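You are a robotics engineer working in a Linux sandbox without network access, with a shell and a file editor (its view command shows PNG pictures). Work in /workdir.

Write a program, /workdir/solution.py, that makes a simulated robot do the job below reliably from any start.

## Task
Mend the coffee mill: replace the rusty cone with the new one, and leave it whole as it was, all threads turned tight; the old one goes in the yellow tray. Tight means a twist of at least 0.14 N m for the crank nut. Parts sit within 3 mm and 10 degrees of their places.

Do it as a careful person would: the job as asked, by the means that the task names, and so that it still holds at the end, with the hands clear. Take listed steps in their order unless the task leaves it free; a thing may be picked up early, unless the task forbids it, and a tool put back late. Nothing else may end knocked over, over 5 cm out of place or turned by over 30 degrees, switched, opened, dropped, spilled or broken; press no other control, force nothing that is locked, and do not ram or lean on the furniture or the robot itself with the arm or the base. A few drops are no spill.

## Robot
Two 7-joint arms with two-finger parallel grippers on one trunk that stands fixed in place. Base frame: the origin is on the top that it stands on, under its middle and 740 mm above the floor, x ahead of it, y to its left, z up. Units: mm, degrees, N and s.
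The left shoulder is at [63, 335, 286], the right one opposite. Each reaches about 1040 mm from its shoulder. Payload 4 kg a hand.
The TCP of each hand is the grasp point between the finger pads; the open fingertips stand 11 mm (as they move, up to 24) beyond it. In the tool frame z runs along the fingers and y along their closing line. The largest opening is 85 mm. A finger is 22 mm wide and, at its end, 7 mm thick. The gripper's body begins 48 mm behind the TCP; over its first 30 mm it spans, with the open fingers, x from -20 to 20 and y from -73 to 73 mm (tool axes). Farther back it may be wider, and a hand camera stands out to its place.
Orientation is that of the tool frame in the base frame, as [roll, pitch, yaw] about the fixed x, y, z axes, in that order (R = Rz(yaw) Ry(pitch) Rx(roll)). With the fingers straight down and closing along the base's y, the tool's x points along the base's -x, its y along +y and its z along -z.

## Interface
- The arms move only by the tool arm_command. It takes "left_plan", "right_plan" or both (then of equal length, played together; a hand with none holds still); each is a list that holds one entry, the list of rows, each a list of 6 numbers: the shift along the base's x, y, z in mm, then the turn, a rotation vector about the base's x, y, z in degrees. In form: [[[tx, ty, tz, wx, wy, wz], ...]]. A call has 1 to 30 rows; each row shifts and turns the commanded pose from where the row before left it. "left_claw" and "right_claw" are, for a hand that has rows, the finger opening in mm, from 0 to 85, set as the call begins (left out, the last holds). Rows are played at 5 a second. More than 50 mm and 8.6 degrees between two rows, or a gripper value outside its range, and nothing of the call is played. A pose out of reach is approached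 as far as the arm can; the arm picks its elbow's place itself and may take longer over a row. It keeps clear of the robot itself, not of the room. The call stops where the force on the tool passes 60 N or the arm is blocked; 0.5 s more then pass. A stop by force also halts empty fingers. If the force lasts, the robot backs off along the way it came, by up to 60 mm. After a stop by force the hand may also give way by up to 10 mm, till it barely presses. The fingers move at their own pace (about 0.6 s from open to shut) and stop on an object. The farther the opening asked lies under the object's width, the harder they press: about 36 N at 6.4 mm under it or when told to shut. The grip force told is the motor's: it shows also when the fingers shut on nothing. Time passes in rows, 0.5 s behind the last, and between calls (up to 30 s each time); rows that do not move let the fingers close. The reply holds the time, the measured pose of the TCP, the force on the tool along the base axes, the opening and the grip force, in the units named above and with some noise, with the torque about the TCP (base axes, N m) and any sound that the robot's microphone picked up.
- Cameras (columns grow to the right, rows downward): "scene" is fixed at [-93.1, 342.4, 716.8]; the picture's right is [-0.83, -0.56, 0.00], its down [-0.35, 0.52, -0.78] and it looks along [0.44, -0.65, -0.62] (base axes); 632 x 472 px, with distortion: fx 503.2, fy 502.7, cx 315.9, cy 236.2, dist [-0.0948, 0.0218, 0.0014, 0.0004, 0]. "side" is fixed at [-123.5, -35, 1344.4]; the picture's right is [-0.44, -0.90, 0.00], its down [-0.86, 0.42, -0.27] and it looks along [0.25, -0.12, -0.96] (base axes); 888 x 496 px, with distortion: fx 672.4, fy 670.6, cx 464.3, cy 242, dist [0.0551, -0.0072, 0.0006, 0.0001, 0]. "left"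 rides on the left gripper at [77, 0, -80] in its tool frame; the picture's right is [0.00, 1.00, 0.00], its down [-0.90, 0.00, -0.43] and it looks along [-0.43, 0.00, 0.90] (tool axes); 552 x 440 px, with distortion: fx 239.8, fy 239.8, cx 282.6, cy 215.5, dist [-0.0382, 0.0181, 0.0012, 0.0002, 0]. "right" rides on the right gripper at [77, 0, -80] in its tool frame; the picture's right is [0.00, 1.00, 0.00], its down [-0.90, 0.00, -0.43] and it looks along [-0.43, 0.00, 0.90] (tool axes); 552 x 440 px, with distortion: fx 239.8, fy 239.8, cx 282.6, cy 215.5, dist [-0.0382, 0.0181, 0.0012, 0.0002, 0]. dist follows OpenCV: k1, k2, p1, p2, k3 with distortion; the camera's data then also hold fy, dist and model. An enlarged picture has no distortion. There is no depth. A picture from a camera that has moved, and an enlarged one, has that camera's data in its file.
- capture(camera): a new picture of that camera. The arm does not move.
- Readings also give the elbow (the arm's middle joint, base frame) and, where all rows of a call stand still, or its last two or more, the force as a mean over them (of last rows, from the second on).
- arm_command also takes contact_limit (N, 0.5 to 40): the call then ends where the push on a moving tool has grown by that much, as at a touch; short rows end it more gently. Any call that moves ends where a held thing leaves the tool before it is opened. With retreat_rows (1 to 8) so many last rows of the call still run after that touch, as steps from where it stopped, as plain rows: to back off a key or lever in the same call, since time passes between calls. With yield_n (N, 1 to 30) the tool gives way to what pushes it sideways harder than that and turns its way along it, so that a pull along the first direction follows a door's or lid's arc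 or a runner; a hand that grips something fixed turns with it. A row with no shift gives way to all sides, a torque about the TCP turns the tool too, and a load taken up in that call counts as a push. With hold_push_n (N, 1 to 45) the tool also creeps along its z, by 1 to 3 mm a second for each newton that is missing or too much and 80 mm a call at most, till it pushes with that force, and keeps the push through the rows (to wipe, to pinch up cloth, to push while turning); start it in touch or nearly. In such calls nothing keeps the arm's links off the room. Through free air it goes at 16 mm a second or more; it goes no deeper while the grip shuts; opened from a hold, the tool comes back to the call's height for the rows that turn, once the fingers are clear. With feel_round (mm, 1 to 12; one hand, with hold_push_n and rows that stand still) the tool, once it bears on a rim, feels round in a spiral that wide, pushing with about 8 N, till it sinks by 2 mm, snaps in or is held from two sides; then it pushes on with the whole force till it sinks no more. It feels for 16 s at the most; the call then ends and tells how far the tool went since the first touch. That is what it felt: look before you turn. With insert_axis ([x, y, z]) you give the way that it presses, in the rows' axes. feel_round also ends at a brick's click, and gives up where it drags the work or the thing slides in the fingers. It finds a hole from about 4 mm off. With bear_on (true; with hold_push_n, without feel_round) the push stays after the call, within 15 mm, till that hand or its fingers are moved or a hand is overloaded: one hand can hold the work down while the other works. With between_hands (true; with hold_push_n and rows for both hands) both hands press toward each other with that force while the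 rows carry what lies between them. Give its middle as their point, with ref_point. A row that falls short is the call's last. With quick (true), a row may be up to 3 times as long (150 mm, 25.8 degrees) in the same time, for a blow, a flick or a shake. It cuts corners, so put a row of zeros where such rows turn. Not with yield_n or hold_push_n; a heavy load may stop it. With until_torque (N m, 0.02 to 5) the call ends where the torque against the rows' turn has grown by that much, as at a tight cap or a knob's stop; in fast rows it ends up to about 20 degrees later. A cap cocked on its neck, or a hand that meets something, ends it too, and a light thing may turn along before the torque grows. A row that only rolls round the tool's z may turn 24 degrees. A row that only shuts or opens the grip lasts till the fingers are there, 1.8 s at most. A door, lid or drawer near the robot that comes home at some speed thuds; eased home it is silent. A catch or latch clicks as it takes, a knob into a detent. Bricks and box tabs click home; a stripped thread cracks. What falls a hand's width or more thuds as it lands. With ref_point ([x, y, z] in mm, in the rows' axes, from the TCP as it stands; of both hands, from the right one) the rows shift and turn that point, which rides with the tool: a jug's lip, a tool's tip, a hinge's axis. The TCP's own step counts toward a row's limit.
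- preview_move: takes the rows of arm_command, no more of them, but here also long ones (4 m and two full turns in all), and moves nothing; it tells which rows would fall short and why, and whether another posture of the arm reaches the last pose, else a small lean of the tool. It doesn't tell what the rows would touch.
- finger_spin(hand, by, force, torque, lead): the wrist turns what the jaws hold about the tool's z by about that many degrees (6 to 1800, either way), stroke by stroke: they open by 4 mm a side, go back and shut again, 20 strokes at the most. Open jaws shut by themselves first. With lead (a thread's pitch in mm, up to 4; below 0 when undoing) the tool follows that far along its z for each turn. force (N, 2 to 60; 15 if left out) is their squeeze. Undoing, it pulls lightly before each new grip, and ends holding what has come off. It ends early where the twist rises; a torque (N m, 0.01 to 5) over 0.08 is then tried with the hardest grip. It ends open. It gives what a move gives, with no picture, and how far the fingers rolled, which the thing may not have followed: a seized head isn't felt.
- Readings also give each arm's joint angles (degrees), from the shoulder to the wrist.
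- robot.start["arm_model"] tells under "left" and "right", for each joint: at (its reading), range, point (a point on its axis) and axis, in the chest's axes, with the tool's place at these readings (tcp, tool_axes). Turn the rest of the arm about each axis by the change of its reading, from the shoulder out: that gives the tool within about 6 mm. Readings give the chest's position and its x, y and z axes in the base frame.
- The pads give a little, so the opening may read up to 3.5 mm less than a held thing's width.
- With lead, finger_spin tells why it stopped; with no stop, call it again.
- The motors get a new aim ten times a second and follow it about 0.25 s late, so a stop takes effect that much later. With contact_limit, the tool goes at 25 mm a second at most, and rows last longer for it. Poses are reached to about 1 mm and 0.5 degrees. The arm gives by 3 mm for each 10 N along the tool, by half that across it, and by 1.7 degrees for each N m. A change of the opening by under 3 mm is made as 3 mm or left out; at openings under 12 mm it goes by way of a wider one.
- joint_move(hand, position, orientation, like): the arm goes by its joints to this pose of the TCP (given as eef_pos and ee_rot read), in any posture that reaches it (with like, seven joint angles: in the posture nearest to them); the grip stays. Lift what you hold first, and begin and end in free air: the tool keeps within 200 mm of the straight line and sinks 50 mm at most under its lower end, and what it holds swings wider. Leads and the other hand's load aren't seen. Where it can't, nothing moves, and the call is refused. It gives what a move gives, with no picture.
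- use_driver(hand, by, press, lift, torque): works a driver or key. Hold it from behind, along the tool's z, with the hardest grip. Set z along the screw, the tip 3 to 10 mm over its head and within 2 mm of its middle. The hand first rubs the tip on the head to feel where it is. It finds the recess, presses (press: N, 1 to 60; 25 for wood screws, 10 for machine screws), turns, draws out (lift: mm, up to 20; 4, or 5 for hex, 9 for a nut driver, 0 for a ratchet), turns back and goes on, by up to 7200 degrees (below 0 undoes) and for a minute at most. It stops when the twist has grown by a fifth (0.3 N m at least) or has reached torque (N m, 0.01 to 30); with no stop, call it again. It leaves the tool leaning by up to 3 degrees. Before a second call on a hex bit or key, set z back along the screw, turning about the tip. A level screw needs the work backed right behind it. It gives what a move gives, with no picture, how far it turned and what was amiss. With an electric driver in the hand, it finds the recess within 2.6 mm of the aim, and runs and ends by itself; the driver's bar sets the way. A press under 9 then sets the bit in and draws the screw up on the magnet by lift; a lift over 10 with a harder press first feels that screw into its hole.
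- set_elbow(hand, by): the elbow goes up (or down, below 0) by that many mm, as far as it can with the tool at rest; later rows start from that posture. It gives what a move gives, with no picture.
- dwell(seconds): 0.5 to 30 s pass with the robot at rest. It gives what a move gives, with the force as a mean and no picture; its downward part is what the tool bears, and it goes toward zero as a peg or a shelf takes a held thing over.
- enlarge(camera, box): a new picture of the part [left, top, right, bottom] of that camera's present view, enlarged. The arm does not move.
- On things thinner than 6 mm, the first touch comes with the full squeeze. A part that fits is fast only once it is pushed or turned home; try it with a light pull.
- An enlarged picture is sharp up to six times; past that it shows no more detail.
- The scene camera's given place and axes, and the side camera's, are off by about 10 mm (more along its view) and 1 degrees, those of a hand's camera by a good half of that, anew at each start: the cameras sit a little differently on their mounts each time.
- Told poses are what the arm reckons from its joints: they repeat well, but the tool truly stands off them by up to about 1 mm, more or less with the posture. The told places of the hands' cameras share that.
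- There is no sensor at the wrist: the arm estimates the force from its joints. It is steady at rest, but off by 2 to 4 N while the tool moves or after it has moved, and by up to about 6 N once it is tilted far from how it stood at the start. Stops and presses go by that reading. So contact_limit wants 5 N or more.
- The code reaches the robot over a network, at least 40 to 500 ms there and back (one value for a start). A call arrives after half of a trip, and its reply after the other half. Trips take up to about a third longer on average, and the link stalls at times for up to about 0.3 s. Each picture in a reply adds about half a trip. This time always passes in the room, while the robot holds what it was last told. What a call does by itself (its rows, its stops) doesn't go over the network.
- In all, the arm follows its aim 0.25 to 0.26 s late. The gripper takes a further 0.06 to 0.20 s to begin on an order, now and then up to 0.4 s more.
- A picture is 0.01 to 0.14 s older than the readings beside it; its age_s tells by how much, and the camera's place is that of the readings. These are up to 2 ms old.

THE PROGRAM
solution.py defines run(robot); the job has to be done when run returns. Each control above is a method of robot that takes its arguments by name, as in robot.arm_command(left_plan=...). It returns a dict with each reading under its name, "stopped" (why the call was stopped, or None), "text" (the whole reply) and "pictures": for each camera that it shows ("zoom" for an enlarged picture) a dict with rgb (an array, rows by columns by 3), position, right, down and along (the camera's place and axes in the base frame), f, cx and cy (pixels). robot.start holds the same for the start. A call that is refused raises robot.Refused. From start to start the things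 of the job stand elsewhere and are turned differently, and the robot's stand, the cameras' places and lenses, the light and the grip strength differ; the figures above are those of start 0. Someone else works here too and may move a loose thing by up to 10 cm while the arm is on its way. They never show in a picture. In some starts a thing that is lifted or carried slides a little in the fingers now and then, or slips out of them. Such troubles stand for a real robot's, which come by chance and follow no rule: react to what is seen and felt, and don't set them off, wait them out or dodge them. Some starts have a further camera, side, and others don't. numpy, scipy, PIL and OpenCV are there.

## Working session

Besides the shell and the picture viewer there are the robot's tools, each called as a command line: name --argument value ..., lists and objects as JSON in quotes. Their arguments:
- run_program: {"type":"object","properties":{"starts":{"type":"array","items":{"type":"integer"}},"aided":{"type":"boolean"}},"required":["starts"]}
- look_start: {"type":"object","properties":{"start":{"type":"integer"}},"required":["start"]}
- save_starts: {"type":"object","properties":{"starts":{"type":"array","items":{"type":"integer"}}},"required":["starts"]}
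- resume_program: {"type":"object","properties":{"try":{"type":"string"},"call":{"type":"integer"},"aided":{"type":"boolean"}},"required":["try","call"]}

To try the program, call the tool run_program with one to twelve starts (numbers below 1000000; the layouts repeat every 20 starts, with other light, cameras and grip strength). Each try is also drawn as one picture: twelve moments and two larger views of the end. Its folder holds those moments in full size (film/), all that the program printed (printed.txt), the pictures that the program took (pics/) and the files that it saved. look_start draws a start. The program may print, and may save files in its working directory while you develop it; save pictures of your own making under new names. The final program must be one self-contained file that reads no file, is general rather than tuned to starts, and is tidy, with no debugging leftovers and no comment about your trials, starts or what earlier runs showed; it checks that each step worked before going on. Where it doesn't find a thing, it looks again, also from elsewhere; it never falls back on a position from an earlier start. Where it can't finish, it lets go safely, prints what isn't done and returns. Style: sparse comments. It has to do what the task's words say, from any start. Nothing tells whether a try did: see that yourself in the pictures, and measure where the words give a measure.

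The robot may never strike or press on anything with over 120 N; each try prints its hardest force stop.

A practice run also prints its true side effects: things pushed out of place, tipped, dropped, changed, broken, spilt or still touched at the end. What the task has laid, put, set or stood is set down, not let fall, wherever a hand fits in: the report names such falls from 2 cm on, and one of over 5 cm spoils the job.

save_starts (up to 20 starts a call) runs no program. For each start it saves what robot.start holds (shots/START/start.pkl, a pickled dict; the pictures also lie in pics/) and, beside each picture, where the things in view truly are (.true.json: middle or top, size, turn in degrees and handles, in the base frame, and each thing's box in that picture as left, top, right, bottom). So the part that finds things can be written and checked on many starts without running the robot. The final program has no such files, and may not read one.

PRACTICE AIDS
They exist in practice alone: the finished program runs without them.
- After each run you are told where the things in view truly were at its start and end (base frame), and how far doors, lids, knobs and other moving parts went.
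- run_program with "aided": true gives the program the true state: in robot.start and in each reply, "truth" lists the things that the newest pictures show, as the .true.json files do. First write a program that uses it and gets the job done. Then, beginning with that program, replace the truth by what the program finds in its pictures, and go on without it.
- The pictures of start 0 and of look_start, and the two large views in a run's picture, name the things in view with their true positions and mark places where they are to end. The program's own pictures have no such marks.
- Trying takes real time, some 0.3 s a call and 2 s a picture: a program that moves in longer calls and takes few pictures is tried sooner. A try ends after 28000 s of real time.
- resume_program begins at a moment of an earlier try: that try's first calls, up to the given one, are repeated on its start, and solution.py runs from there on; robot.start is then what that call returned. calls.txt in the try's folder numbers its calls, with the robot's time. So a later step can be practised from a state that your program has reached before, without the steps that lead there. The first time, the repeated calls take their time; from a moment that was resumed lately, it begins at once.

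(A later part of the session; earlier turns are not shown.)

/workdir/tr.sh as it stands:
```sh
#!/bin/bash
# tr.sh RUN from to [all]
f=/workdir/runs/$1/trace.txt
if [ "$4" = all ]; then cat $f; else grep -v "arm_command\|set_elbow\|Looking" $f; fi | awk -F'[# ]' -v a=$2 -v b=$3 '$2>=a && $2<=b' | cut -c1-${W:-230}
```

run_program --starts '[40,41,42,43,44,45,46,47,48,49,50,51]' --aided true

```text
start 40: the program ran to its end; ended at 810 s after 424 calls; force stops 0; side effects: none; picture: runs/021_start40/film.png
truly, at the start (base frame, mm): coffee mill middle [214.0, -219.0, 63.0], turned -64.0 degrees; new cone middle [251.0, 8.0, 17.0], turned 30.0 degrees; bridge bar middle [214.0, -219.0, 93.0], turned -63.0 degrees; mill crank middle [178.0, -237.0, 121.0], turned -153.0 degrees; crank nut middle [214.0, -219.0, 125.0], turned -64.0 degrees; rusty cone middle [214.0, -219.0, 67.0], turned -64.0 degrees; scrap top [242.0, -406.0, 4.0], turned -107.0 degrees; leaflet middle [491.0, -301.0, 133.0], turned -107.0 degrees; fondue lid middle [447.0, 42.0, 15.0], turned -90.0 degrees; splash guard middle [572.0, 12.0, 12.0], turned -90.0 degrees; yellow tray middle [242.0, -406.0, 11.0], turned -107.0 degrees; white fondue fork middle [462.0, 199.0, 15.0], turned 0.0 degrees; yellow fondue fork middle [426.0, 199.0, 15.0], turned 0.0 degrees; blue fondue fork middle [498.0, 199.0, 15.0], turned 0.0 degrees
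truly, at the end (base frame, mm): coffee mill middle [214.0, -219.0, 63.0], turned -64.0 degrees; new cone middle [213.0, -219.0, 67.0], turned -61.0 degrees; bridge bar middle [214.0, -219.0, 93.0], turned -64.0 degrees; mill crank middle [178.0, -236.0, 121.0], turned -155.0 degrees; crank nut middle [214.0, -219.0, 125.0], turned 20.0 degrees; rusty cone middle [244.0, -406.0, 21.0], turned 34.0 degrees; scrap top [242.0, -406.0, 4.0], turned -107.0 degrees; yellow tray middle [242.0, -406.0, 11.0], turned -107.0 degrees; leaflet middle [491.0, -301.0, 133.0], turned -107.0 degrees
#175 t=281 Trouble: the crank nut has shifted in the fingers.
#418 t=802 The nut stands at 116.0 mm and has borne 0.35 N m.
#422 t=806 The mill is mended.
real 869 MB 492 cpu 56

start 41: the program ran to its end; ended at 773 s after 491 calls; force stops 0; side effects: none; picture: runs/021_start41/film.png
truly, at the start (base frame, mm): coffee mill middle [187.0, 28.0, 63.0], turned -80.0 degrees; new cone middle [265.0, 142.0, 17.0], turned -106.0 degrees; bridge bar middle [187.0, 28.0, 93.0], turned -80.0 degrees; mill crank middle [147.0, 21.0, 121.0], turned -170.0 degrees; crank nut middle [187.0, 28.0, 125.0], turned -80.0 degrees; rusty cone middle [187.0, 28.0, 67.0], turned -80.0 degrees; scrap top [264.0, -216.0, 4.0], turned -125.0 degrees; leaflet middle [494.0, -172.0, 133.0], turned -99.0 degrees; fondue lid middle [497.0, 242.0, 15.0], turned -90.0 degrees; yellow tray middle [264.0, -216.0, 11.0], turned -125.0 degrees; yellow fondue fork middle [476.0, 399.0, 15.0], turned 0.0 degrees; white fondue fork middle [512.0, 399.0, 15.0], turned 0.0 degrees; splash guard middle [622.0, 212.0, 12.0], turned -90.0 degrees; blue fondue fork middle [548.0, 399.0,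 15.0], turned 0.0 degrees; green fondue fork middle [584.0, 399.0, 15.0], turned 0.0 degrees; fork rest middle [532.0, 392.0, 6.0], turned -90.0 degrees
truly, at the end (base frame, mm): coffee mill middle [187.0, 28.0, 63.0], turned -80.0 degrees; new cone middle [187.0, 28.0, 67.0], turned -37.0 degrees; bridge bar middle [187.0, 28.0, 93.0], turned -80.0 degrees; mill crank middle [205.0, 188.0, 19.0], turned -160.0 degrees; crank nut middle [327.0, 68.0, 10.0], turned -41.0 degrees; rusty cone middle [265.0, -215.0, 21.0], turned -133.0 degrees; scrap top [264.0, -216.0, 4.0], turned -125.0 degrees; fondue lid middle [497.0, 242.0, 15.0], turned -90.0 degrees; yellow fondue fork middle [476.0, 399.0, 15.0], turned 0.0 degrees; white fondue fork middle [512.0, 399.0, 15.0], turned 0.0 degrees; blue fondue fork middle [548.0, 399.0, 15.0], turned 0.0 degrees; fork rest middle [532.0, 392.0, 6.0], turned -90.0 degrees; green fondue fork middle [584.0, 399.0, 15.0], turned 0.0 degrees; splash guard middle [622.0, 212.0, 12.0], turned -90.0 degrees
#273 t=465 Trouble: the new cone was not where it had been.
#367 t=623 Trouble: the crank stopped 2 mm short of its seat.
#376 t=633 Trouble: the crank stopped 26 mm short of its seat.
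#385 t=643 Trouble: the crank stopped 26 mm short of its seat.
#394 t=654 Trouble: the crank stopped 13 mm short of its seat.
#403 t=664 Trouble: the crank stopped 26 mm short of its seat.
#412 t=676 Trouble: the crank stopped 3 mm short of its seat.
#421 t=686 Trouble: the crank stopped 26 mm short of its seat.
#431 t=698 Trouble: the crank stopped 26 mm short of its seat.
#440 t=710 Trouble: the crank stopped 3 mm short of its seat.
#449 t=720 Trouble: the crank stopped 26 mm short of its seat.
#458 t=732 Trouble: the crank stopped 3 mm short of its seat.
#467 t=742 Trouble: the crank stopped 26 mm short of its seat.
#476 t=752 Trouble: the crank stopped 26 mm short of its seat.
#476 t=752 Stopping, as too much went wrong. Not done: fit the crank, fit the crank nut, tighten the nut.
real 846 MB 456 cpu 79

start 42: the program ran to its end; ended at 772 s after 440 calls; force stops 0; side effects: none; picture: runs/021_start42/film.png
truly, at the start (base frame, mm): coffee mill middle [133.0, -117.0, 63.0], turned -89.0 degrees; new cone middle [38.0, 156.0, 17.0], turned -170.0 degrees; bridge bar middle [133.0, -117.0, 93.0], turned -89.0 degrees; mill crank middle [93.0, -118.0, 121.0], turned -179.0 degrees; crank nut middle [133.0, -117.0, 125.0], turned -89.0 degrees; rusty cone middle [133.0, -117.0, 67.0], turned -89.0 degrees; scrap top [297.0, -26.0, 4.0], turned -56.0 degrees; leaflet middle [473.0, 154.0, 133.0], turned -63.0 degrees; yellow tray middle [297.0, -26.0, 11.0], turned -56.0 degrees
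truly, at the end (base frame, mm): coffee mill middle [133.0, -117.0, 63.0], turned -89.0 degrees; new cone middle [133.0, -117.0, 67.0], turned -8.0 degrees; bridge bar middle [133.0, -117.0, 93.0], turned -88.0 degrees; mill crank middle [93.0, -117.0, 121.0], turned 180.0 degrees; crank nut middle [133.0, -117.0, 125.0], turned 84.0 degrees; rusty cone middle [298.0, -26.0, 21.0], turned 72.0 degrees; scrap top [297.0, -26.0, 4.0], turned -56.0 degrees; yellow tray middle [297.0, -26.0, 11.0], turned -56.0 degrees; leaflet middle [473.0, 154.0, 133.0], turned -63.0 degrees
#434 t=766 The nut stands at 114.4 mm and has borne 0.28 N m.
#438 t=769 The mill is mended.
real 867 MB 491 cpu 55

start 43: the program ran to its end; ended at 811 s after 393 calls; force stops 0; side effects: none; picture: runs/021_start43/film.png
truly, at the start (base frame, mm): coffee mill middle [263.0, 25.0, 63.0], turned -63.0 degrees; new cone middle [111.0, 118.0, 17.0], turned -72.0 degrees; bridge bar middle [263.0, 25.0, 93.0], turned -63.0 degrees; mill crank middle [227.0, 7.0, 121.0], turned -153.0 degrees; crank nut middle [263.0, 25.0, 125.0], turned -63.0 degrees; rusty cone middle [263.0, 25.0, 67.0], turned -63.0 degrees; scrap top [438.0, -78.0, 4.0], turned -41.0 degrees; leaflet middle [534.0, 143.0, 133.0], turned -65.0 degrees; yellow tray middle [438.0, -78.0, 11.0], turned -41.0 degrees; fondue lid middle [251.0, 381.0, 15.0], turned -45.0 degrees; splash guard middle [360.0, 448.0, 12.0], turned -45.0 degrees
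truly, at the end (base frame, mm): coffee mill middle [263.0, 25.0, 63.0], turned -63.0 degrees; new cone middle [264.0, 25.0, 67.0], turned -105.0 degrees; bridge bar middle [263.0, 25.0, 93.0], turned -64.0 degrees; mill crank middle [227.0, 7.0, 121.0], turned -155.0 degrees; crank nut middle [263.0, 25.0, 125.0], turned 118.0 degrees; rusty cone middle [437.0, -77.0, 21.0], turned -2.0 degrees; scrap top [438.0, -78.0, 4.0], turned -41.0 degrees; yellow tray middle [438.0, -78.0, 11.0], turned -41.0 degrees; leaflet middle [534.0, 143.0, 133.0], turned -65.0 degrees
#387 t=801 The nut stands at 114.3 mm and has borne 0.35 N m.
#391 t=806 The mill is mended.
real 876 MB 481 cpu 47

start 44: the program ran to its end; ended at 670 s after 368 calls; force stops 0; side effects: none; picture: runs/021_start44/film.png
truly, at the start (base frame, mm): coffee mill middle [195.0, -64.0, 63.0], turned -100.0 degrees; new cone middle [319.0, -182.0, 17.0], turned 114.0 degrees; bridge bar middle [195.0, -64.0, 93.0], turned -100.0 degrees; mill crank middle [155.0, -57.0, 121.0], turned 171.0 degrees; crank nut middle [195.0, -64.0, 125.0], turned -100.0 degrees; rusty cone middle [195.0, -64.0, 67.0], turned -100.0 degrees; scrap top [229.0, -207.0, 4.0], turned -89.0 degrees; leaflet middle [526.0, -197.0, 133.0], turned -110.0 degrees; fondue lid middle [497.0, 142.0, 15.0], turned -90.0 degrees; yellow tray middle [229.0, -207.0, 11.0], turned -89.0 degrees; splash guard middle [622.0, 112.0, 12.0], turned -90.0 degrees
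truly, at the end (base frame, mm): coffee mill middle [194.0, -64.0, 63.0], turned -100.0 degrees; new cone middle [195.0, -64.0, 67.0], turned 140.0 degrees; bridge bar middle [194.0, -64.0, 93.0], turned -100.0 degrees; mill crank middle [155.0, -56.0, 121.0], turned 168.0 degrees; crank nut middle [194.0, -64.0, 125.0], turned -103.0 degrees; rusty cone middle [229.0, -208.0, 21.0], turned -112.0 degrees; scrap top [229.0, -207.0, 4.0], turned -89.0 degrees; yellow tray middle [229.0, -207.0, 11.0], turned -89.0 degrees; leaflet middle [526.0, -197.0, 133.0], turned -110.0 degrees
#362 t=664 The nut stands at 115.2 mm and has borne 0.35 N m.
#366 t=666 The mill is mended.
real 734 MB 451 cpu 39

start 45: the program ran to its end; ended at 807 s after 405 calls; force stops 0; side effects: none; picture: runs/021_start45/film.png
truly, at the start (base frame, mm): coffee mill middle [181.0, -24.0, 63.0], turned -87.0 degrees; new cone middle [304.0, 174.0, 17.0], turned 15.0 degrees; bridge bar middle [181.0, -24.0, 93.0], turned -87.0 degrees; mill crank middle [141.0, -26.0, 121.0], turned -177.0 degrees; crank nut middle [181.0, -24.0, 125.0], turned -87.0 degrees; rusty cone middle [181.0, -24.0, 67.0], turned -87.0 degrees; scrap top [203.0, -238.0, 4.0], turned -117.0 degrees; leaflet middle [465.0, -158.0, 133.0], turned -105.0 degrees; fondue lid middle [447.0, 192.0, 15.0], turned -90.0 degrees; yellow fondue fork middle [426.0, 349.0, 15.0], turned 0.0 degrees; white fondue fork middle [462.0, 349.0, 15.0], turned 0.0 degrees; yellow tray middle [203.0, -238.0, 11.0], turned -117.0 degrees; splash guard middle [572.0, 162.0, 12.0], turned -90.0 degrees; blue fondue fork middle [498.0, 349.0, 15.0], turned 0.0 degrees
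truly, at the end (base frame, mm): coffee mill middle [181.0, -24.0, 63.0], turned -87.0 degrees; new cone middle [181.0, -24.0, 67.0], turned -125.0 degrees; bridge bar middle [181.0, -24.0, 93.0], turned -87.0 degrees; mill crank middle [142.0, -25.0, 121.0], turned -178.0 degrees; crank nut middle [181.0, -24.0, 125.0], turned 137.0 degrees; rusty cone middle [203.0, -239.0, 21.0], turned -116.0 degrees; scrap top [203.0, -238.0, 4.0], turned -117.0 degrees; yellow tray middle [203.0, -238.0, 11.0], turned -117.0 degrees; leaflet middle [465.0, -158.0, 133.0], turned -105.0 degrees
#231 t=366 Trouble: the new cone slipped out of the fingers.
#399 t=799 The nut stands at 114.7 mm and has borne 0.35 N m.
#403 t=803 The mill is mended.
real 903 MB 452 cpu 73

start 46: the program ran to its end; ended at 801 s after 464 calls; force stops 0; side effects: none; picture: runs/021_start46/film.png
truly, at the start (base frame, mm): coffee mill middle [158.0, -118.0, 63.0], turned -122.0 degrees; new cone middle [289.0, -61.0, 17.0], turned 124.0 degrees; bridge bar middle [158.0, -118.0, 93.0], turned -122.0 degrees; mill crank middle [124.0, -97.0, 121.0], turned 149.0 degrees; crank nut middle [158.0, -118.0, 125.0], turned -122.0 degrees; rusty cone middle [158.0, -118.0, 67.0], turned -122.0 degrees; scrap top [218.0, -373.0, 4.0], turned -103.0 degrees; leaflet middle [487.0, -315.0, 133.0], turned -107.0 degrees; fondue lid middle [447.0, 42.0, 15.0], turned -90.0 degrees; splash guard middle [572.0, 12.0, 12.0], turned -90.0 degrees; white fondue fork middle [462.0, 199.0, 15.0], turned 0.0 degrees; yellow fondue fork middle [426.0, 199.0, 15.0], turned 0.0 degrees; blue fondue fork middle [498.0, 199.0, 15.0], turned 0.0 degrees; green fondue fork middle [534.0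, 199.0, 15.0], turned 0.0 degrees; fork rest middle [482.0, 192.0, 6.0], turned -90.0 degrees; fondue pot middle [652.0, 147.0, 28.0], turned -90.0 degrees
truly, at the end (base frame, mm): coffee mill middle [158.0, -118.0, 63.0], turned -122.0 degrees; new cone middle [158.0, -119.0, 67.0], turned 165.0 degrees; bridge bar middle [157.0, -119.0, 93.0], turned 58.0 degrees; mill crank middle [125.0, -96.0, 121.0], turned 145.0 degrees; crank nut middle [158.0, -118.0, 125.0], turned -142.0 degrees; rusty cone middle [219.0, -374.0, 21.0], turned -128.0 degrees; scrap top [218.0, -373.0, 4.0], turned -103.0 degrees; yellow tray middle [218.0, -373.0, 11.0], turned -103.0 degrees; leaflet middle [487.0, -315.0, 133.0], turned -107.0 degrees
#166 t=238 Trouble: the crank nut has shifted in the fingers.
#213 t=294 Trouble: the bridge bar slipped out of the fingers.
#275 t=391 Trouble: the rusty cone has shifted in the fingers.
#457 t=791 The nut stands at 114.3 mm and has borne 0.35 N m.
#462 t=797 The mill is mended.
real 881 MB 491 cpu 76

start 47: the program ran to its end; ended at 847 s after 509 calls; force stops 0; side effects: none; picture: runs/021_start47/film.png
truly, at the start (base frame, mm): coffee mill middle [182.0, 110.0, 63.0], turned -10.0 degrees; new cone middle [42.0, 216.0, 17.0], turned 123.0 degrees; bridge bar middle [182.0, 110.0, 93.0], turned -10.0 degrees; mill crank middle [175.0, 70.0, 121.0], turned -100.0 degrees; crank nut middle [182.0, 110.0, 125.0], turned -10.0 degrees; rusty cone middle [182.0, 110.0, 67.0], turned -10.0 degrees; scrap top [355.0, -19.0, 4.0], turned -46.0 degrees; leaflet middle [438.0, 238.0, 133.0], turned -60.0 degrees; splash guard middle [290.0, 519.0, 12.0], turned -45.0 degrees; yellow tray middle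 [355.0, -19.0, 11.0], turned -46.0 degrees; fondue lid middle [180.0, 452.0, 15.0], turned -45.0 degrees; fondue pot middle [251.0, 671.0, 28.0], turned -45.0 degrees; green fondue fork middle [131.0, 625.0, 15.0], turned 45.0 degrees; blue fondue fork middle [106.0, 599.0, 15.0], turned 45.0 degrees; white fondue fork middle [80.0, 574.0, 15.0], turned 45.0 degrees
truly, at the end (base frame, mm): coffee mill middle [182.0, 110.0, 63.0], turned -10.0 degrees; new cone middle [182.0, 109.0, 67.0], turned 125.0 degrees; bridge bar middle [182.0, 110.0, 93.0], turned -10.0 degrees; mill crank middle [174.0, 71.0, 121.0], turned -102.0 degrees; crank nut middle [182.0, 110.0, 125.0], turned -169.0 degrees; rusty cone middle [355.0, -18.0, 21.0], turned -83.0 degrees; scrap top [355.0, -19.0, 4.0], turned -46.0 degrees; yellow tray middle [355.0, -19.0, 11.0], turned -46.0 degrees; leaflet middle [438.0, 238.0, 133.0], turned -60.0 degrees
#168 t=230 Trouble: the fingers did not close on the nut.
#175 t=238 Trouble: the nut is not on the shaft.
#262 t=366 Trouble: the rusty cone touched down too soon.
#378 t=524 Trouble: the fingers met something on the way to the crank nut.
#390 t=540 Trouble: the fingers met something on the way to the crank nut.
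#399 t=552 Trouble: the fingers met something on the way to the crank nut.
#503 t=840 The nut stands at 114.2 mm and has borne 0.35 N m.
#507 t=844 The mill is mended.
real 989 MB 488 cpu 96

start 48: the program ran to its end; ended at 556 s after 443 calls; force stops 0; side effects: none; picture: runs/021_start48/film.png
truly, at the start (base frame, mm): coffee mill middle [158.0, -54.0, 63.0], turned -105.0 degrees; new cone middle [290.0, 0.0, 17.0], turned -104.0 degrees; bridge bar middle [158.0, -54.0, 93.0], turned -105.0 degrees; mill crank middle [119.0, -44.0, 121.0], turned 166.0 degrees; crank nut middle [158.0, -54.0, 125.0], turned -105.0 degrees; rusty cone middle [158.0, -54.0, 67.0], turned -105.0 degrees; scrap top [309.0, -286.0, 4.0], turned -92.0 degrees; leaflet middle [543.0, -193.0, 133.0], turned -105.0 degrees; splash guard middle [622.0, 112.0, 12.0], turned -90.0 degrees; fondue lid middle [497.0, 142.0, 15.0], turned -90.0 degrees; yellow tray middle [309.0, -286.0, 11.0], turned -92.0 degrees; blue fondue fork middle [548.0, 299.0, 15.0], turned 0.0 degrees; white fondue fork middle [512.0, 299.0, 15.0], turned 0.0 degrees; green fondue fork middle [584.0, 299.0, 15.0], turned 0.0 degrees; yellow fondue fork middle [476.0, 299.0, 15.0], turned 0.0 degrees; fondue pot middle [702.0, 247.0, 28.0], turned -90.0 degrees
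truly, at the end (base frame, mm): coffee mill middle [158.0, -54.0, 63.0], turned -105.0 degrees; new cone middle [159.0, -55.0, 67.0], turned -27.0 degrees; bridge bar middle [158.0, -55.0, 93.0], turned -104.0 degrees; mill crank middle [338.0, -33.0, 19.0], turned 100.0 degrees; crank nut middle [278.0, -135.0, 10.0], turned 152.0 degrees; rusty cone middle [309.0, -285.0, 21.0], turned -176.0 degrees; scrap top [309.0, -286.0, 4.0], turned -92.0 degrees; leaflet middle [543.0, -193.0, 133.0], turned -105.0 degrees; yellow tray middle [309.0, -286.0, 11.0], turned -92.0 degrees; fondue lid middle [497.0, 142.0, 15.0], turned -90.0 degrees; splash guard middle [622.0, 112.0, 12.0], turned -90.0 degrees; yellow fondue fork middle [476.0, 299.0, 15.0], turned 0.0 degrees; white fondue fork middle [512.0, 299.0, 15.0], turned 0.0 degrees
#321 t=435 Trouble: the crank stopped 2 mm short of its seat.
#330 t=445 Trouble: the crank stopped 2 mm short of its seat.
#339 t=455 Trouble: the crank stopped 2 mm short of its seat.
#348 t=465 Trouble: the crank stopped 2 mm short of its seat.
#357 t=472 Trouble: the crank stopped 25 mm short of its seat.
#366 t=482 Trouble: the crank stopped 2 mm short of its seat.
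#376 t=490 Trouble: the crank stopped 25 mm short of its seat.
#385 t=498 Trouble: the crank stopped 25 mm short of its seat.
#394 t=508 Trouble: the crank stopped 3 mm short of its seat.
#403 t=515 Trouble: the crank stopped 25 mm short of its seat.
#412 t=524 Trouble: the crank stopped 12 mm short of its seat.
#421 t=534 Trouble: the crank stopped 3 mm short of its seat.
#430 t=541 Trouble: the crank stopped 26 mm short of its seat.
#430 t=541 Stopping, as too much went wrong. Not done: fit the crank, fit the crank nut, tighten the nut.
real 678 MB 495 cpu 53

start 49: the program ran to its end; ended at 676 s after 394 calls; force stops 0; side effects: none; picture: runs/021_start49/film.png
truly, at the start (base frame, mm): coffee mill middle [169.0, -51.0, 63.0], turned -113.0 degrees; new cone middle [489.0, 55.0, 17.0], turned -119.0 degrees; bridge bar middle [169.0, -51.0, 93.0], turned -113.0 degrees; mill crank middle [132.0, -35.0, 121.0], turned 157.0 degrees; crank nut middle [169.0, -51.0, 125.0], turned -113.0 degrees; rusty cone middle [169.0, -51.0, 67.0], turned -113.0 degrees; scrap top [210.0, -226.0, 4.0], turned -98.0 degrees; splash guard middle [622.0, 162.0, 12.0], turned -90.0 degrees; fondue lid middle [497.0, 192.0, 15.0], turned -90.0 degrees; leaflet middle [508.0, -226.0, 133.0], turned -105.0 degrees; blue fondue fork middle [548.0, 349.0, 15.0], turned 0.0 degrees; white fondue fork middle [512.0, 349.0, 15.0], turned 0.0 degrees; green fondue fork middle [584.0, 349.0, 15.0], turned 0.0 degrees; yellow fondue fork middle [476.0, 349.0, 15.0], turned 0.0 degrees; fondue pot middle [702.0, 297.0, 28.0], turned -90.0 degrees; fork rest middle [532.0, 342.0, 6.0], turned -90.0 degrees
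truly, at the end (base frame, mm): coffee mill middle [169.0, -51.0, 63.0], turned -113.0 degrees; new cone middle [169.0, -51.0, 67.0], turned -146.0 degrees; bridge bar middle [169.0, -51.0, 93.0], turned -113.0 degrees; mill crank middle [132.0, -35.0, 121.0], turned 156.0 degrees; crank nut middle [169.0, -51.0, 125.0], turned -92.0 degrees; rusty cone middle [210.0, -228.0, 21.0], turned -53.0 degrees; scrap top [210.0, -226.0, 4.0], turned -98.0 degrees; yellow tray middle [210.0, -226.0, 11.0], turned -98.0 degrees; leaflet middle [508.0, -226.0, 133.0], turned -105.0 degrees
#388 t=669 The nut stands at 115.1 mm and has borne 0.35 N m.
#392 t=672 The mill is mended.
real 759 MB 480 cpu 44

start 50: the program ran to its end; ended at 707 s after 431 calls; force stops 0; side effects: none; picture: runs/021_start50/film.png
truly, at the start (base frame, mm): coffee mill middle [191.0, -62.0, 63.0], turned -101.0 degrees; new cone middle [271.0, 176.0, 17.0], turned -89.0 degrees; bridge bar middle [191.0, -62.0, 93.0], turned -101.0 degrees; mill crank middle [152.0, -55.0, 121.0], turned 170.0 degrees; crank nut middle [191.0, -62.0, 125.0], turned -101.0 degrees; rusty cone middle [191.0, -62.0, 67.0], turned -101.0 degrees; scrap top [193.0, -234.0, 4.0], turned -108.0 degrees; leaflet middle [457.0, -178.0, 133.0], turned -105.0 degrees; yellow tray middle [193.0, -234.0, 11.0], turned -108.0 degrees; fondue lid middle [447.0, 192.0, 15.0], turned -90.0 degrees; splash guard middle [572.0, 162.0, 12.0], turned -90.0 degrees
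truly, at the end (base frame, mm): coffee mill middle [191.0, -62.0, 63.0], turned -101.0 degrees; new cone middle [191.0, -62.0, 67.0], turned -139.0 degrees; bridge bar middle [191.0, -62.0, 93.0], turned -101.0 degrees; mill crank middle [152.0, -54.0, 121.0], turned 169.0 degrees; crank nut middle [191.0, -62.0, 125.0], turned -31.0 degrees; rusty cone middle [194.0, -234.0, 21.0], turned -26.0 degrees; scrap top [193.0, -234.0, 4.0], turned -108.0 degrees; yellow tray middle [193.0, -234.0, 11.0], turned -108.0 degrees; leaflet middle [457.0, -178.0, 133.0], turned -105.0 degrees
#425 t=701 The nut stands at 114.4 mm and has borne 0.35 N m.
#429 t=704 The mill is mended.
real 828 MB 478 cpu 60

start 51: the program ran to its end; ended at 1035 s after 498 calls; force stops 0; side effects: none; picture: runs/021_start51/film.png
truly, at the start (base frame, mm): coffee mill middle [202.0, -183.0, 63.0], turned -129.0 degrees; new cone middle [267.0, -12.0, 17.0], turned 114.0 degrees; bridge bar middle [202.0, -183.0, 93.0], turned -129.0 degrees; mill crank middle [170.0, -158.0, 121.0], turned 141.0 degrees; crank nut middle [202.0, -183.0, 125.0], turned -129.0 degrees; rusty cone middle [202.0, -183.0, 67.0], turned -129.0 degrees; scrap top [195.0, -398.0, 4.0], turned -112.0 degrees; leaflet middle [487.0, -319.0, 133.0], turned -108.0 degrees; fondue lid middle [447.0, 42.0, 15.0], turned -90.0 degrees
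truly, at the end (base frame, mm): coffee mill middle [201.0, -183.0, 63.0], turned -129.0 degrees; new cone middle [201.0, -184.0, 67.0], turned 153.0 degrees; bridge bar middle [202.0, -183.0, 93.0], turned -129.0 degrees; mill crank middle [171.0, -158.0, 121.0], turned 140.0 degrees; crank nut middle [201.0, -183.0, 125.0], turned 51.0 degrees; rusty cone middle [194.0, -400.0, 21.0], turned 148.0 degrees; scrap top [195.0, -398.0, 4.0], turned -112.0 degrees; yellow tray middle [195.0, -398.0, 11.0], turned -112.0 degrees; leaflet middle [487.0, -319.0, 133.0], turned -108.0 degrees
#195 t=331 Trouble: the crank has shifted in the fingers.
#346 t=565 Trouble: the crank nut slipped out of the fingers.
#491 t=1025 The nut stands at 114.1 mm and has borne 0.35 N m.
#495 t=1028 The mill is mended.
real 1057 MB 489 cpu 100
```

```bash
cd /workdir; W=215 ./tr.sh 021_start41 350 395 all | grep -v preview | sed 's/arm_command //; s/ el \[.*q7/ q7/' | head -70
```

```text
#350 t=596    set_elbow right {'by': 200} [214.9, 212.2, 95.2] [180.0, -3.1, 40.3] F [1.1, -0.6, -1.6] M -0.01 w 32.8 q7 -27.7  ['right hand out of reach, approached as far as the arm can: r
#351 t=598 examine crank q=0.44 col=0.93 (218.4,215.7,0.5 y-139.9 l3.0) from (217.8,215.3,0.5 y-139.8 l3.0) TRUE [187.0, 189.0, 19.0] y-140.0 t2
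#351 t=598 plan crank (218.4,215.7,0.5 y-139.9 l3.0) right kind (0, 0, 1) at [ 0.   0.  16.1] w 18 33 picktilt 3 mill (186.9,28.3,102.4 y-170.2 l0.0) puttilt 0
#352 t=598    right {'right_plan': 1, 'right_claw': 33.0} [214.2, 212.8, 95.2] [180.0, -3.1, 40.4] F [0.4, 0.3, -1.5] M -0.04 w 32.8 q7 -26.6  []
#353 t=600    right {'right_plan': 2} [215.7, 214.1, 53.5] [-179.9, -2.7, 40.4] F [-0.1, 0.3, -0.7] M 0.1 w 32.8 q7 -20.6  []
#354 t=602 examine crank q=0.39 col=0.93 (217.9,215.8,0.5 y-139.8 l3.0) from (218.4,215.7,0.5 y-139.9 l3.0) TRUE [187.0, 189.0, 19.0] y-140.0 t2
#355 t=602    right {'right_plan': 1} [215.5, 213.6, 53.2] [-179.8, -2.7, 40.4] F [0.0, 0.1, -0.7] M 0.12 w 32.8 q7 -19.6  []
#356 t=603    right {'right_plan': 7, 'contact_limit': 10} [216.4, 214.5, 25.5] [-179.9, -2.6, 40.4] F [-0.3, 0.1, 0.8] M -0.11 w 32.8 q7 -11.3  []
#357 t=606    right {'right_plan': 1} [216.5, 214.6, 25.6] [-179.9, -2.7, 40.4] F [-0.1, 0.1, 0.8] M -0.1 w 32.8 q7 -11.3  []
#358 t=607    right {'right_plan': 1, 'right_claw': 0.0} [216.5, 214.6, 25.5] [-179.9, -2.6, 40.4] F [-0.2, 0.1, 0.8] M -0.1 w 17.9 q7 -11.3  []
#358 t=608 plan crank (217.9,215.8,0.5 y-139.8 l3.0) right kind (0, 0, 1) at [ 0.6 -0.  16.1] w 18 33 picktilt 3 mill (186.9,28.3,102.4 y-170.2 l0.0) puttilt 0
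#360 t=608    right {'right_plan': 16} [187.0, 28.5, 195.2] [-179.9, 0.4, 10.3] F [-0.3, 0.1, -0.8] M -0.24 w 17.9 q7 -35.8  []
#361 t=612 examine mill q=0.64 col=0.83 (187.2,28.1,0.4 y-80.1 l0.0) from (186.9,28.3,0.4 y-80.0 l0.0) TRUE [187.0, 28.0, 63.0] y-80.0 t0
#362 t=612    right {'right_plan': 2} [187.5, 28.1, 161.0] [-179.9, 0.4, 9.8] F [-0.2, 0.2, 0.0] M -0.01 w 17.9 q7 -33.4  []
#363 t=614 hold crank ok=True q=0.61 shift [ 1.6   0.22 -2.33] turn [-0.4  0.5 -0.2] (189.7,28.2,138.2 y-170.2 l0.6) TRUE [149.0, 21.0, 157.0] y-170.0 t1
#364 t=614    right {'right_plan': 1} [185.2, 27.7, 152.1] [-179.5, 0.5, 9.8] F [-0.3, 0.0, -0.8] M 0.09 w 17.9 q7 -32.2  []
#365 t=617    right {'right_plan': 8, 'contact_limit': 7} [186.0, 28.1, 127.0] [-179.5, 0.5, 9.8] F [0.4, 0.9, 1.9] M 0.02 w 17.9 q7 -29.8 stopped in row 8 (right hand): the forc
#366 t=619    right {'right_plan': 2, 'contact_limit': 11} [186.1, 28.2, 127.0] [-179.5, 0.8, 9.7] F [0.7, -1.9, 10.9] M -0.06 w 17.9 q7 -29.6  []
#367 t=620    right {'right_plan': 8, 'contact_limit': 15} [184.7, 28.2, 153.0] [-179.5, 1.1, 9.8] F [0.7, -1.0, -1.7] M -0.05 w 17.9 q7 -31.7  []
#367 t=623 >> Trouble: the crank stopped 2 mm short of its seat.
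#367 t=623 plan crank (217.9,215.8,0.5 y-139.8 l3.0) right kind (0, 0, 1) at [ 2.2  0.2 13.8] w 18 33 picktilt 2 mill (187.2,28.1,102.4 y-170.2 l0.0) puttilt 1
#369 t=623    right {'right_plan': 3} [185.0, 27.5, 195.0] [-179.5, 1.1, 9.8] F [-0.5, 0.9, -1.3] M 0.01 w 17.9 q7 -36.1  []
#370 t=625 examine mill q=0.64 col=0.72 (186.6,28.1,0.2 y-80.0 l0.0) from (187.2,28.1,0.4 y-80.1 l0.0) TRUE [187.0, 28.0, 63.0] y-80.0 t0
#371 t=625    right {'right_plan': 2} [185.0, 27.3, 160.0] [-179.5, 1.1, 9.8] F [0.3, 1.1, -1.8] M 0.09 w 17.9 q7 -32.3  []
#372 t=627 hold crank ok=True q=0.62 shift [ 0.52  0.   -0.61] turn [-0.2  0.3  0. ] (187.5,27.6,137.8 y-170.2 l0.2) TRUE [146.0, 20.0, 155.0] y-170.0 t1
#373 t=627    right {'right_plan': 1} [183.9, 27.9, 152.4] [-179.4, 1.1, 9.7] F [0.2, -0.3, -1.5] M -0.03 w 17.9 q7 -31.5  []
#374 t=629    right {'right_plan': 8, 'contact_limit': 7} [184.1, 28.0, 150.3] [-179.5, 1.1, 9.8] F [0.8, -0.9, 0.3] M 0.08 w 17.9 q7 -31.2 stopped in row 2 (right hand): the for
#375 t=630    right {'right_plan': 8, 'contact_limit': 11} [184.2, 27.9, 150.3] [-179.1, 1.2, 9.8] F [0.4, -1.1, 0.2] M -0.15 w 17.9 q7 -30.5 stopped in row 3 (right hand): the f
#376 t=632    right {'right_plan': 2, 'contact_limit': 15} [183.9, 27.4, 157.1] [-179.0, 1.2, 9.7] F [0.8, -0.7, -1.1] M -0.2 w 17.9 q7 -31.1  []
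#376 t=633 >> Trouble: the crank stopped 26 mm short of its seat.
#376 t=633 plan crank (217.9,215.8,0.5 y-139.8 l3.0) right kind (0, 0, 1) at [ 2.7  0.2 13.1] w 18 33 picktilt 2 mill (186.6,28.1,102.2 y-170.2 l0.0) puttilt 1
#378 t=633    right {'right_plan': 2} [183.6, 27.9, 195.3] [-179.5, 1.3, 10.3] F [-1.2, 0.0, -2.3] M -0.13 w 17.9 q7 -34.2  []
#379 t=635 examine mill q=0.62 col=0.83 (186.5,27.8,0.1 y-80.0 l0.0) from (186.6,28.1,0.2 y-80.0 l0.0) TRUE [187.0, 28.0, 63.0] y-80.0 t0
#380 t=635    right {'right_plan': 2} [184.0, 26.9, 158.6] [-179.5, 1.3, 10.2] F [-0.5, 0.7, -1.3] M -0.12 w 17.9 q7 -31.0  []
#381 t=637 hold crank ok=True q=0.61 shift [0.   0.03 0.03] turn [-0.   0.1  0. ] (186.4,27.2,136.4 y-169.8 l0.2) TRUE [146.0, 20.0, 155.0] y-170.0 t2
#382 t=637    right {'right_plan': 1} [183.8, 27.2, 152.6] [-179.4, 1.3, 10.3] F [-1.1, -0.4, -0.6] M 0.03 w 17.9 q7 -30.2  []
#383 t=639    right {'right_plan': 8, 'contact_limit': 7} [183.9, 27.3, 150.0] [-179.5, 1.3, 10.3] F [-0.8, -0.9, -0.2] M -0.13 w 17.9 q7 -29.9 stopped in row 3 (right hand): the
#384 t=640    right {'right_plan': 8, 'contact_limit': 11} [184.0, 27.6, 150.0] [-179.0, 1.4, 9.8] F [-0.5, -0.3, -0.3] M -0.05 w 17.9 q7 -29.6 stopped in row 3 (right hand): the
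#385 t=642    right {'right_plan': 2, 'contact_limit': 15} [183.7, 26.7, 157.1] [-179.0, 1.4, 9.8] F [0.4, -0.8, -1.5] M -0.04 w 17.9 q7 -30.2  []
#385 t=643 >> Trouble: the crank stopped 26 mm short of its seat.
#385 t=643 plan crank (217.9,215.8,0.5 y-139.8 l3.0) right kind (0, 0, 1) at [ 2.8  0.3 13.2] w 18 33 picktilt 2 mill (186.5,27.8,102.1 y-170.2 l0.0) puttilt 1
#387 t=643    right {'right_plan': 2} [184.6, 27.1, 195.7] [-179.3, 1.1, 9.7] F [-1.0, 0.7, -1.6] M -0.06 w 17.9 q7 -34.1  []
#388 t=645 examine mill q=0.63 col=0.72 (187.0,28.0,-0.1 y-80.1 l0.0) from (186.5,27.8,0.1 y-80.0 l0.0) TRUE [187.0, 28.0, 63.0] y-80.0 t0
#389 t=645    right {'right_plan': 2} [186.4, 28.5, 159.7] [-179.3, 1.2, 9.7] F [-0.7, -0.1, -0.8] M -0.12 w 17.9 q7 -30.8  []
#390 t=647 hold crank ok=True q=0.60 shift [ 0.53  0.03 -0.53] turn [-0.   0.3  0. ] (189.4,28.9,138.0 y-170.4 l0.3) TRUE [148.0, 22.0, 156.0] y-170.0 t1
#391 t=647    right {'right_plan': 1} [185.4, 28.8, 152.0] [-179.5, 1.5, 9.7] F [-0.5, 1.0, -0.9] M -0.04 w 17.9 q7 -29.9  []
#392 t=649    right {'right_plan': 8, 'contact_limit': 7} [185.6, 29.1, 149.4] [-179.6, 1.5, 9.7] F [-0.4, -1.0, -0.4] M -0.21 w 17.9 q7 -29.4 stopped in row 3 (right hand): the f
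#393 t=650    right {'right_plan': 8, 'contact_limit': 11} [186.5, 28.5, 137.0] [-179.1, 1.6, 9.7] F [0.4, -0.5, -1.2] M -0.07 w 17.9 q7 -27.2 stopped in row 6 (right hand): the 
#394 t=652    right {'right_plan': 5, 'contact_limit': 15} [184.4, 28.7, 156.8] [-179.0, 1.6, 9.8] F [0.6, -0.1, -1.7] M -0.19 w 17.9 q7 -29.2  []
#394 t=654 >> Trouble: the crank stopped 13 mm short of its seat.
#394 t=654 plan crank (217.9,215.8,0.5 y-139.8 l3.0) right kind (0, 0, 1) at [ 3.3  0.3 12.7] w 18 33 picktilt 2 mill (187.0,28.0,101.9 y-170.2 l0.0) puttilt 2
```

```bash
cd /workdir; W=215 ./tr.sh 021_start48 304 332 all | grep -v preview | sed 's/arm_command //; s/ el \[.*q7/ q7/' | head -50; grep -h "hold crank ok" runs/021*/trace.txt | cut -c1-150 | awk 'NR%2==0' | head -30
```

```text
#304 t=414 examine crank q=0.49 col=0.50 (371.4,-54.2,0.5 y80.1 l3.0) from (371.4,-54.0,0.5 y80.1 l3.0) TRUE [379.0, -14.0, 19.0] y80.0 t2
#305 t=414    left {'left_plan': 1} [372.6, -51.1, 53.6] [179.8, -3.0, -100.1] F [0.3, -0.4, -0.7] M -0.04 w 32.6 q7 68.7  []
#306 t=415    left {'left_plan': 1} [371.3, -50.7, 53.4] [179.8, -3.0, -100.1] F [0.3, 0.2, -0.1] M -0.04 w 32.6 q7 68.6  []
#307 t=416    left {'left_plan': 1} [372.5, -52.4, 54.0] [179.9, -3.0, -100.1] F [0.1, 0.5, -0.6] M -0.06 w 32.6 q7 68.5  []
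#308 t=417    left {'left_plan': 7, 'contact_limit': 10} [372.5, -52.7, 25.7] [179.8, -3.0, -100.1] F [0.5, 0.7, 1.1] M 0.02 w 32.6 q7 69.3  []
#309 t=419    left {'left_plan': 1} [372.5, -52.9, 26.2] [179.9, -3.0, -100.1] F [0.3, 0.6, 1.1] M 0.02 w 32.6 q7 69.3  []
#310 t=420    left {'left_plan': 1} [371.3, -53.3, 24.7] [179.8, -3.0, -100.1] F [0.7, 0.2, 1.0] M 0.08 w 32.6 q7 69.3  []
#311 t=420    left {'left_plan': 1} [371.5, -53.4, 26.2] [179.9, -3.0, -100.1] F [1.0, 0.5, 0.7] M -0.01 w 32.6 q7 69.2  []
#312 t=421    left {'left_plan': 1, 'left_claw': 0.0} [371.5, -53.4, 26.0] [179.9, -3.0, -100.1] F [0.9, 0.4, 0.6] M -0.03 w 18.0 q7 69.2  []
#312 t=422 plan crank (371.4,-54.2,0.5 y80.1 l3.0) left kind (0, 0, 1) at [-0.5  0.  16.5] w 18 33 picktilt 3 mill (158.4,-54.4,101.7 y166.1 l0.0) puttilt 0
#314 t=422    left {'left_plan': 19} [158.8, -55.0, 194.8] [-179.7, 0.2, -14.3] F [0.0, -0.3, -1.3] M 0.01 w 18.0 q7 -36.8  []
#315 t=427 examine mill q=0.63 col=0.94 (158.3,-54.9,-0.2 y-104.4 l0.0) from (158.4,-54.4,-0.3 y-104.4 l0.0) TRUE [158.0, -54.0, 63.0] y-105.0 t0
#316 t=427    left {'left_plan': 2} [159.2, -54.9, 162.6] [-179.7, 0.2, -14.3] F [1.2, 0.4, -0.6] M 0.06 w 18.0 q7 -34.1  []
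#317 t=428 hold crank ok=True q=0.66 shift [ 0.89 -0.01 -1.65] turn [ 0.  -0.7  0.1] (159.4,-54.8,138.7 y165.8 l1.0) TRUE [120.0, -45.0, 157.0] y165.0 t1
#318 t=428    left {'left_plan': 1} [158.0, -54.7, 153.3] [180.0, -0.5, -13.9] F [0.6, 1.2, -1.0] M 0.07 w 18.0 q7 -34.3  []
#319 t=430    left {'left_plan': 8, 'contact_limit': 7} [158.7, -54.9, 136.8] [180.0, -0.6, -13.9] F [1.4, 0.6, -2.6] M -0.01 w 18.0 q7 -32.9 stopped in row 6 (left hand): the for
#320 t=432    left {'left_plan': 4, 'contact_limit': 11} [158.7, -54.9, 127.6] [180.0, -0.6, -14.0] F [1.8, 0.7, 1.2] M 0.14 w 18.0 q7 -32.1 stopped in row 4 (left hand): the forc
#321 t=433    left {'left_plan': 8, 'contact_limit': 15} [156.9, -55.1, 159.1] [180.0, -0.8, -14.3] F [0.9, 1.0, -2.1] M -0.14 w 18.0 q7 -35.5  []
#321 t=435 >> Trouble: the crank stopped 2 mm short of its seat.
#321 t=435 plan crank (371.4,-54.2,0.5 y80.1 l3.0) left kind (0, 0, 1) at [ 0.4 -0.  14.9] w 18 33 picktilt 4 mill (158.3,-54.9,101.8 y166.1 l0.0) puttilt 1
#323 t=435    left {'left_plan': 2} [158.0, -54.3, 194.9] [179.9, -0.5, -13.7] F [1.1, 0.0, -2.3] M -0.11 w 18.0 q7 -39.1  []
#324 t=437 examine mill q=0.63 col=0.94 (158.4,-54.4,-0.2 y-104.3 l0.0) from (158.3,-54.9,-0.2 y-104.4 l0.0) TRUE [158.0, -54.0, 63.0] y-105.0 t0
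#325 t=437    left {'left_plan': 2} [158.2, -53.3, 160.7] [179.9, -0.5, -13.7] F [-1.0, 1.0, -0.4] M 0.11 w 18.0 q7 -35.5  []
#326 t=438 hold crank ok=True q=0.64 shift [ 0.09  0.02 -0.21] turn [ 0.  -0.1 -0. ] (158.7,-53.5,137.0 y166.4 l0.4) TRUE [118.0, -44.0, 155.0] y166.0 t0
#327 t=438    left {'left_plan': 1} [157.6, -53.4, 153.3] [179.7, -0.9, -13.7] F [1.2, -0.8, -0.3] M 0.01 w 18.0 q7 -35.2  []
#328 t=439    left {'left_plan': 8, 'contact_limit': 7} [159.0, -53.8, 127.6] [179.8, -0.9, -13.7] F [1.6, -0.3, 1.9] M 0.05 w 18.0 q7 -32.8 stopped in row 8 (left hand): the forc
#329 t=442    left {'left_plan': 2, 'contact_limit': 11} [158.9, -53.8, 127.6] [-180.0, -0.8, -14.2] F [4.1, -0.6, 1.1] M 0.02 w 18.0 q7 -32.6 stopped in row 2 (left hand): the fo
#330 t=443    left {'left_plan': 8, 'contact_limit': 15} [157.7, -53.7, 159.7] [180.0, -0.6, -14.2] F [1.1, 0.7, -2.1] M -0.08 w 18.0 q7 -36.1  []
#330 t=445 >> Trouble: the crank stopped 2 mm short of its seat.
#330 t=445 plan crank (371.4,-54.2,0.5 y80.1 l3.0) left kind (0, 0, 1) at [ 0.5  0.  14.7] w 18 33 picktilt 4 mill (158.4,-54.4,101.8 y166.1 l0.0) puttilt 1
#332 t=445    left {'left_plan': 2} [157.8, -53.6, 194.4] [179.9, -0.8, -14.2] F [-0.5, 0.8, -1.8] M -0.08 w 18.0 q7 -39.6  []
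#336 t=512 hold crank ok=True q=0.57 shift [ 0.17 -0.06 -0.37] turn [-0.  -0.2 -0.2] (213.8,-218.5,136.9 y-153.0 l0.1) TRUE [178.0, -237.0, 157.0] y-1
#363 t=614 hold crank ok=True q=0.61 shift [ 1.6   0.22 -2.33] turn [-0.4  0.5 -0.2] (189.7,28.2,138.2 y-170.2 l0.6) TRUE [149.0, 21.0, 157.0] y-170.0
#381 t=637 hold crank ok=True q=0.61 shift [0.   0.03 0.03] turn [-0.   0.1  0. ] (186.4,27.2,136.4 y-169.8 l0.2) TRUE [146.0, 20.0, 155.0] y-170.0 t2
#399 t=658 hold crank ok=True q=0.60 shift [-0.36 -0.04  0.31] turn [-0.1 -0.2 -0. ] (186.2,27.0,136.3 y-170.2 l0.1) TRUE [145.0, 20.0, 155.0] y-170.0
#417 t=680 hold crank ok=True q=0.60 shift [ 0.54  0.01 -0.6 ] turn [ 0.   0.4 -0. ] (187.2,28.4,137.7 y-169.9 l0.4) TRUE [145.0, 21.0, 155.0] y-170.0
#436 t=702 hold crank ok=True q=0.60 shift [-0.09 -0.    0.04] turn [ 0.  0. -0.] (188.3,28.2,136.5 y-170.5 l0.2) TRUE [147.0, 21.0, 155.0] y-170.0 t2
#454 t=724 hold crank ok=True q=0.61 shift [-0.05 -0.01  0.05] turn [-0. -0. -0.] (187.1,26.9,136.8 y-169.9 l0.4) TRUE [146.0, 19.0, 155.0] y-170.0 t2
#472 t=746 hold crank ok=True q=0.60 shift [-0.1  -0.04  0.13] turn [ 0.   0.1 -0. ] (186.0,28.0,137.5 y-170.1 l0.1) TRUE [145.0, 21.0, 155.0] y-170.0
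#196 t=281 hold crank ok=True q=0.63 shift [-1.15 -0.07 -0.02] turn [-0.   4.8  0.1] (332.9,-212.1,35.0 y59.8 l7.6) TRUE [354.0, -176.0, 50.0] y60.0 t
#188 t=320 hold crank ok=True q=0.65 shift [-0.93 -0.05 -0.  ] turn [-0.   6.7 -0.2] (241.7,239.9,35.2 y-159.8 l9.8) TRUE [202.0, 225.0, 50.0] y-160.0
#177 t=256 hold crank ok=True q=0.66 shift [-1.07 -0.11 -0.58] turn [-0.   6.3  0.3] (387.6,-4.5,35.7 y79.7 l9.2) TRUE [394.0, 37.0, 50.0] y80.0 t9
#169 t=273 hold crank ok=True q=0.67 shift [ 0.03 -0.   -1.55] turn [-0.   6.8  0.5] (314.5,-5.3,36.4 y79.9 l9.9) TRUE [322.0, 37.0, 50.0] y80.0 t10
#195 t=270 hold crank ok=True q=0.72 shift [-0.91 -0.04 -0.44] turn [-0.   5.9  0.1] (350.8,-99.0,35.7 y79.7 l9.0) TRUE [358.0, -57.0, 50.0] y80.0 t10
#215 t=304 hold crank ok=True q=0.65 shift [ 0.57 -0.01 -2.56] turn [-0.   6.3  0.1] (522.0,-77.0,37.7 y-159.7 l9.3) TRUE [481.0, -91.0, 50.0] y-160.0
#199 t=276 hold crank ok=True q=0.68 shift [ 0.64  0.03 -2.02] turn [-0.   6.2  0.5] (371.5,-55.9,36.6 y79.7 l9.1) TRUE [379.0, -14.0, 49.0] y79.0 t9
#326 t=438 hold crank ok=True q=0.64 shift [ 0.09  0.02 -0.21] turn [ 0.  -0.1 -0. ] (158.7,-53.5,137.0 y166.4 l0.4) TRUE [118.0, -44.0, 155.0] y166.0
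#344 t=458 hold crank ok=True q=0.65 shift [ 0.04 -0.01 -0.05] turn [ 0.  0. -0.] (158.6,-53.4,137.5 y165.9 l0.3) TRUE [118.0, -43.0, 155.0] y166.0 t0
#362 t=475 hold crank ok=True q=0.63 shift [ 0.02 -0.   -0.08] turn [ 0.  -0.1 -0. ] (159.2,-55.0,136.3 y166.5 l0.5) TRUE [119.0, -45.0, 154.0] y166.0
#381 t=493 hold crank ok=True q=0.68 shift [ 0.02 -0.01 -0.06] turn [-0.   0.4  0. ] (158.3,-55.1,136.4 y166.2 l0.5) TRUE [118.0, -45.0, 153.0] y166.0
#399 t=510 hold crank ok=True q=0.69 shift [ 0.05  0.01 -0.03] turn [-0.  0. -0.] (158.0,-53.9,136.2 y166.1 l0.1) TRUE [117.0, -43.0, 154.0] y166.0 t0
#417 t=526 hold crank ok=True q=0.68 shift [-0.06  0.02 -0.03] turn [-0.  0. -0.] (159.3,-52.9,136.3 y166.2 l0.1) TRUE [119.0, -43.0, 154.0] y166.0 t0
#435 t=546 hold crank ok=True q=0.73 shift [-0.24  0.08  0.25] turn [-0.   0.4  0.1] (345.6,-74.4,35.6 y100.0 l3.6) TRUE [338.0, -33.0, 51.0] y100.0 t
#307 t=406 hold crank ok=True q=0.61 shift [ 0.5  -0.04 -0.84] turn [-0.  -1.3  0.1] (168.9,-51.0,137.9 y156.9 l1.2) TRUE [132.0, -36.0, 157.0] y157.0
#336 t=433 hold crank ok=True q=0.54 shift [-0.11 -0.15 -0.42] turn [ 0.  -0.7  0.3] (191.0,-61.7,137.2 y169.8 l0.8) TRUE [151.0, -55.0, 158.0] y170.0
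#200 t=336 hold crank ok=True q=0.57 shift [ 0.67 -0.   -0.72] turn [0.2 0.3 0. ] (349.6,-23.9,35.4 y100.1 l3.1) TRUE [342.0, 14.0, 54.0] y100.0 t5
```

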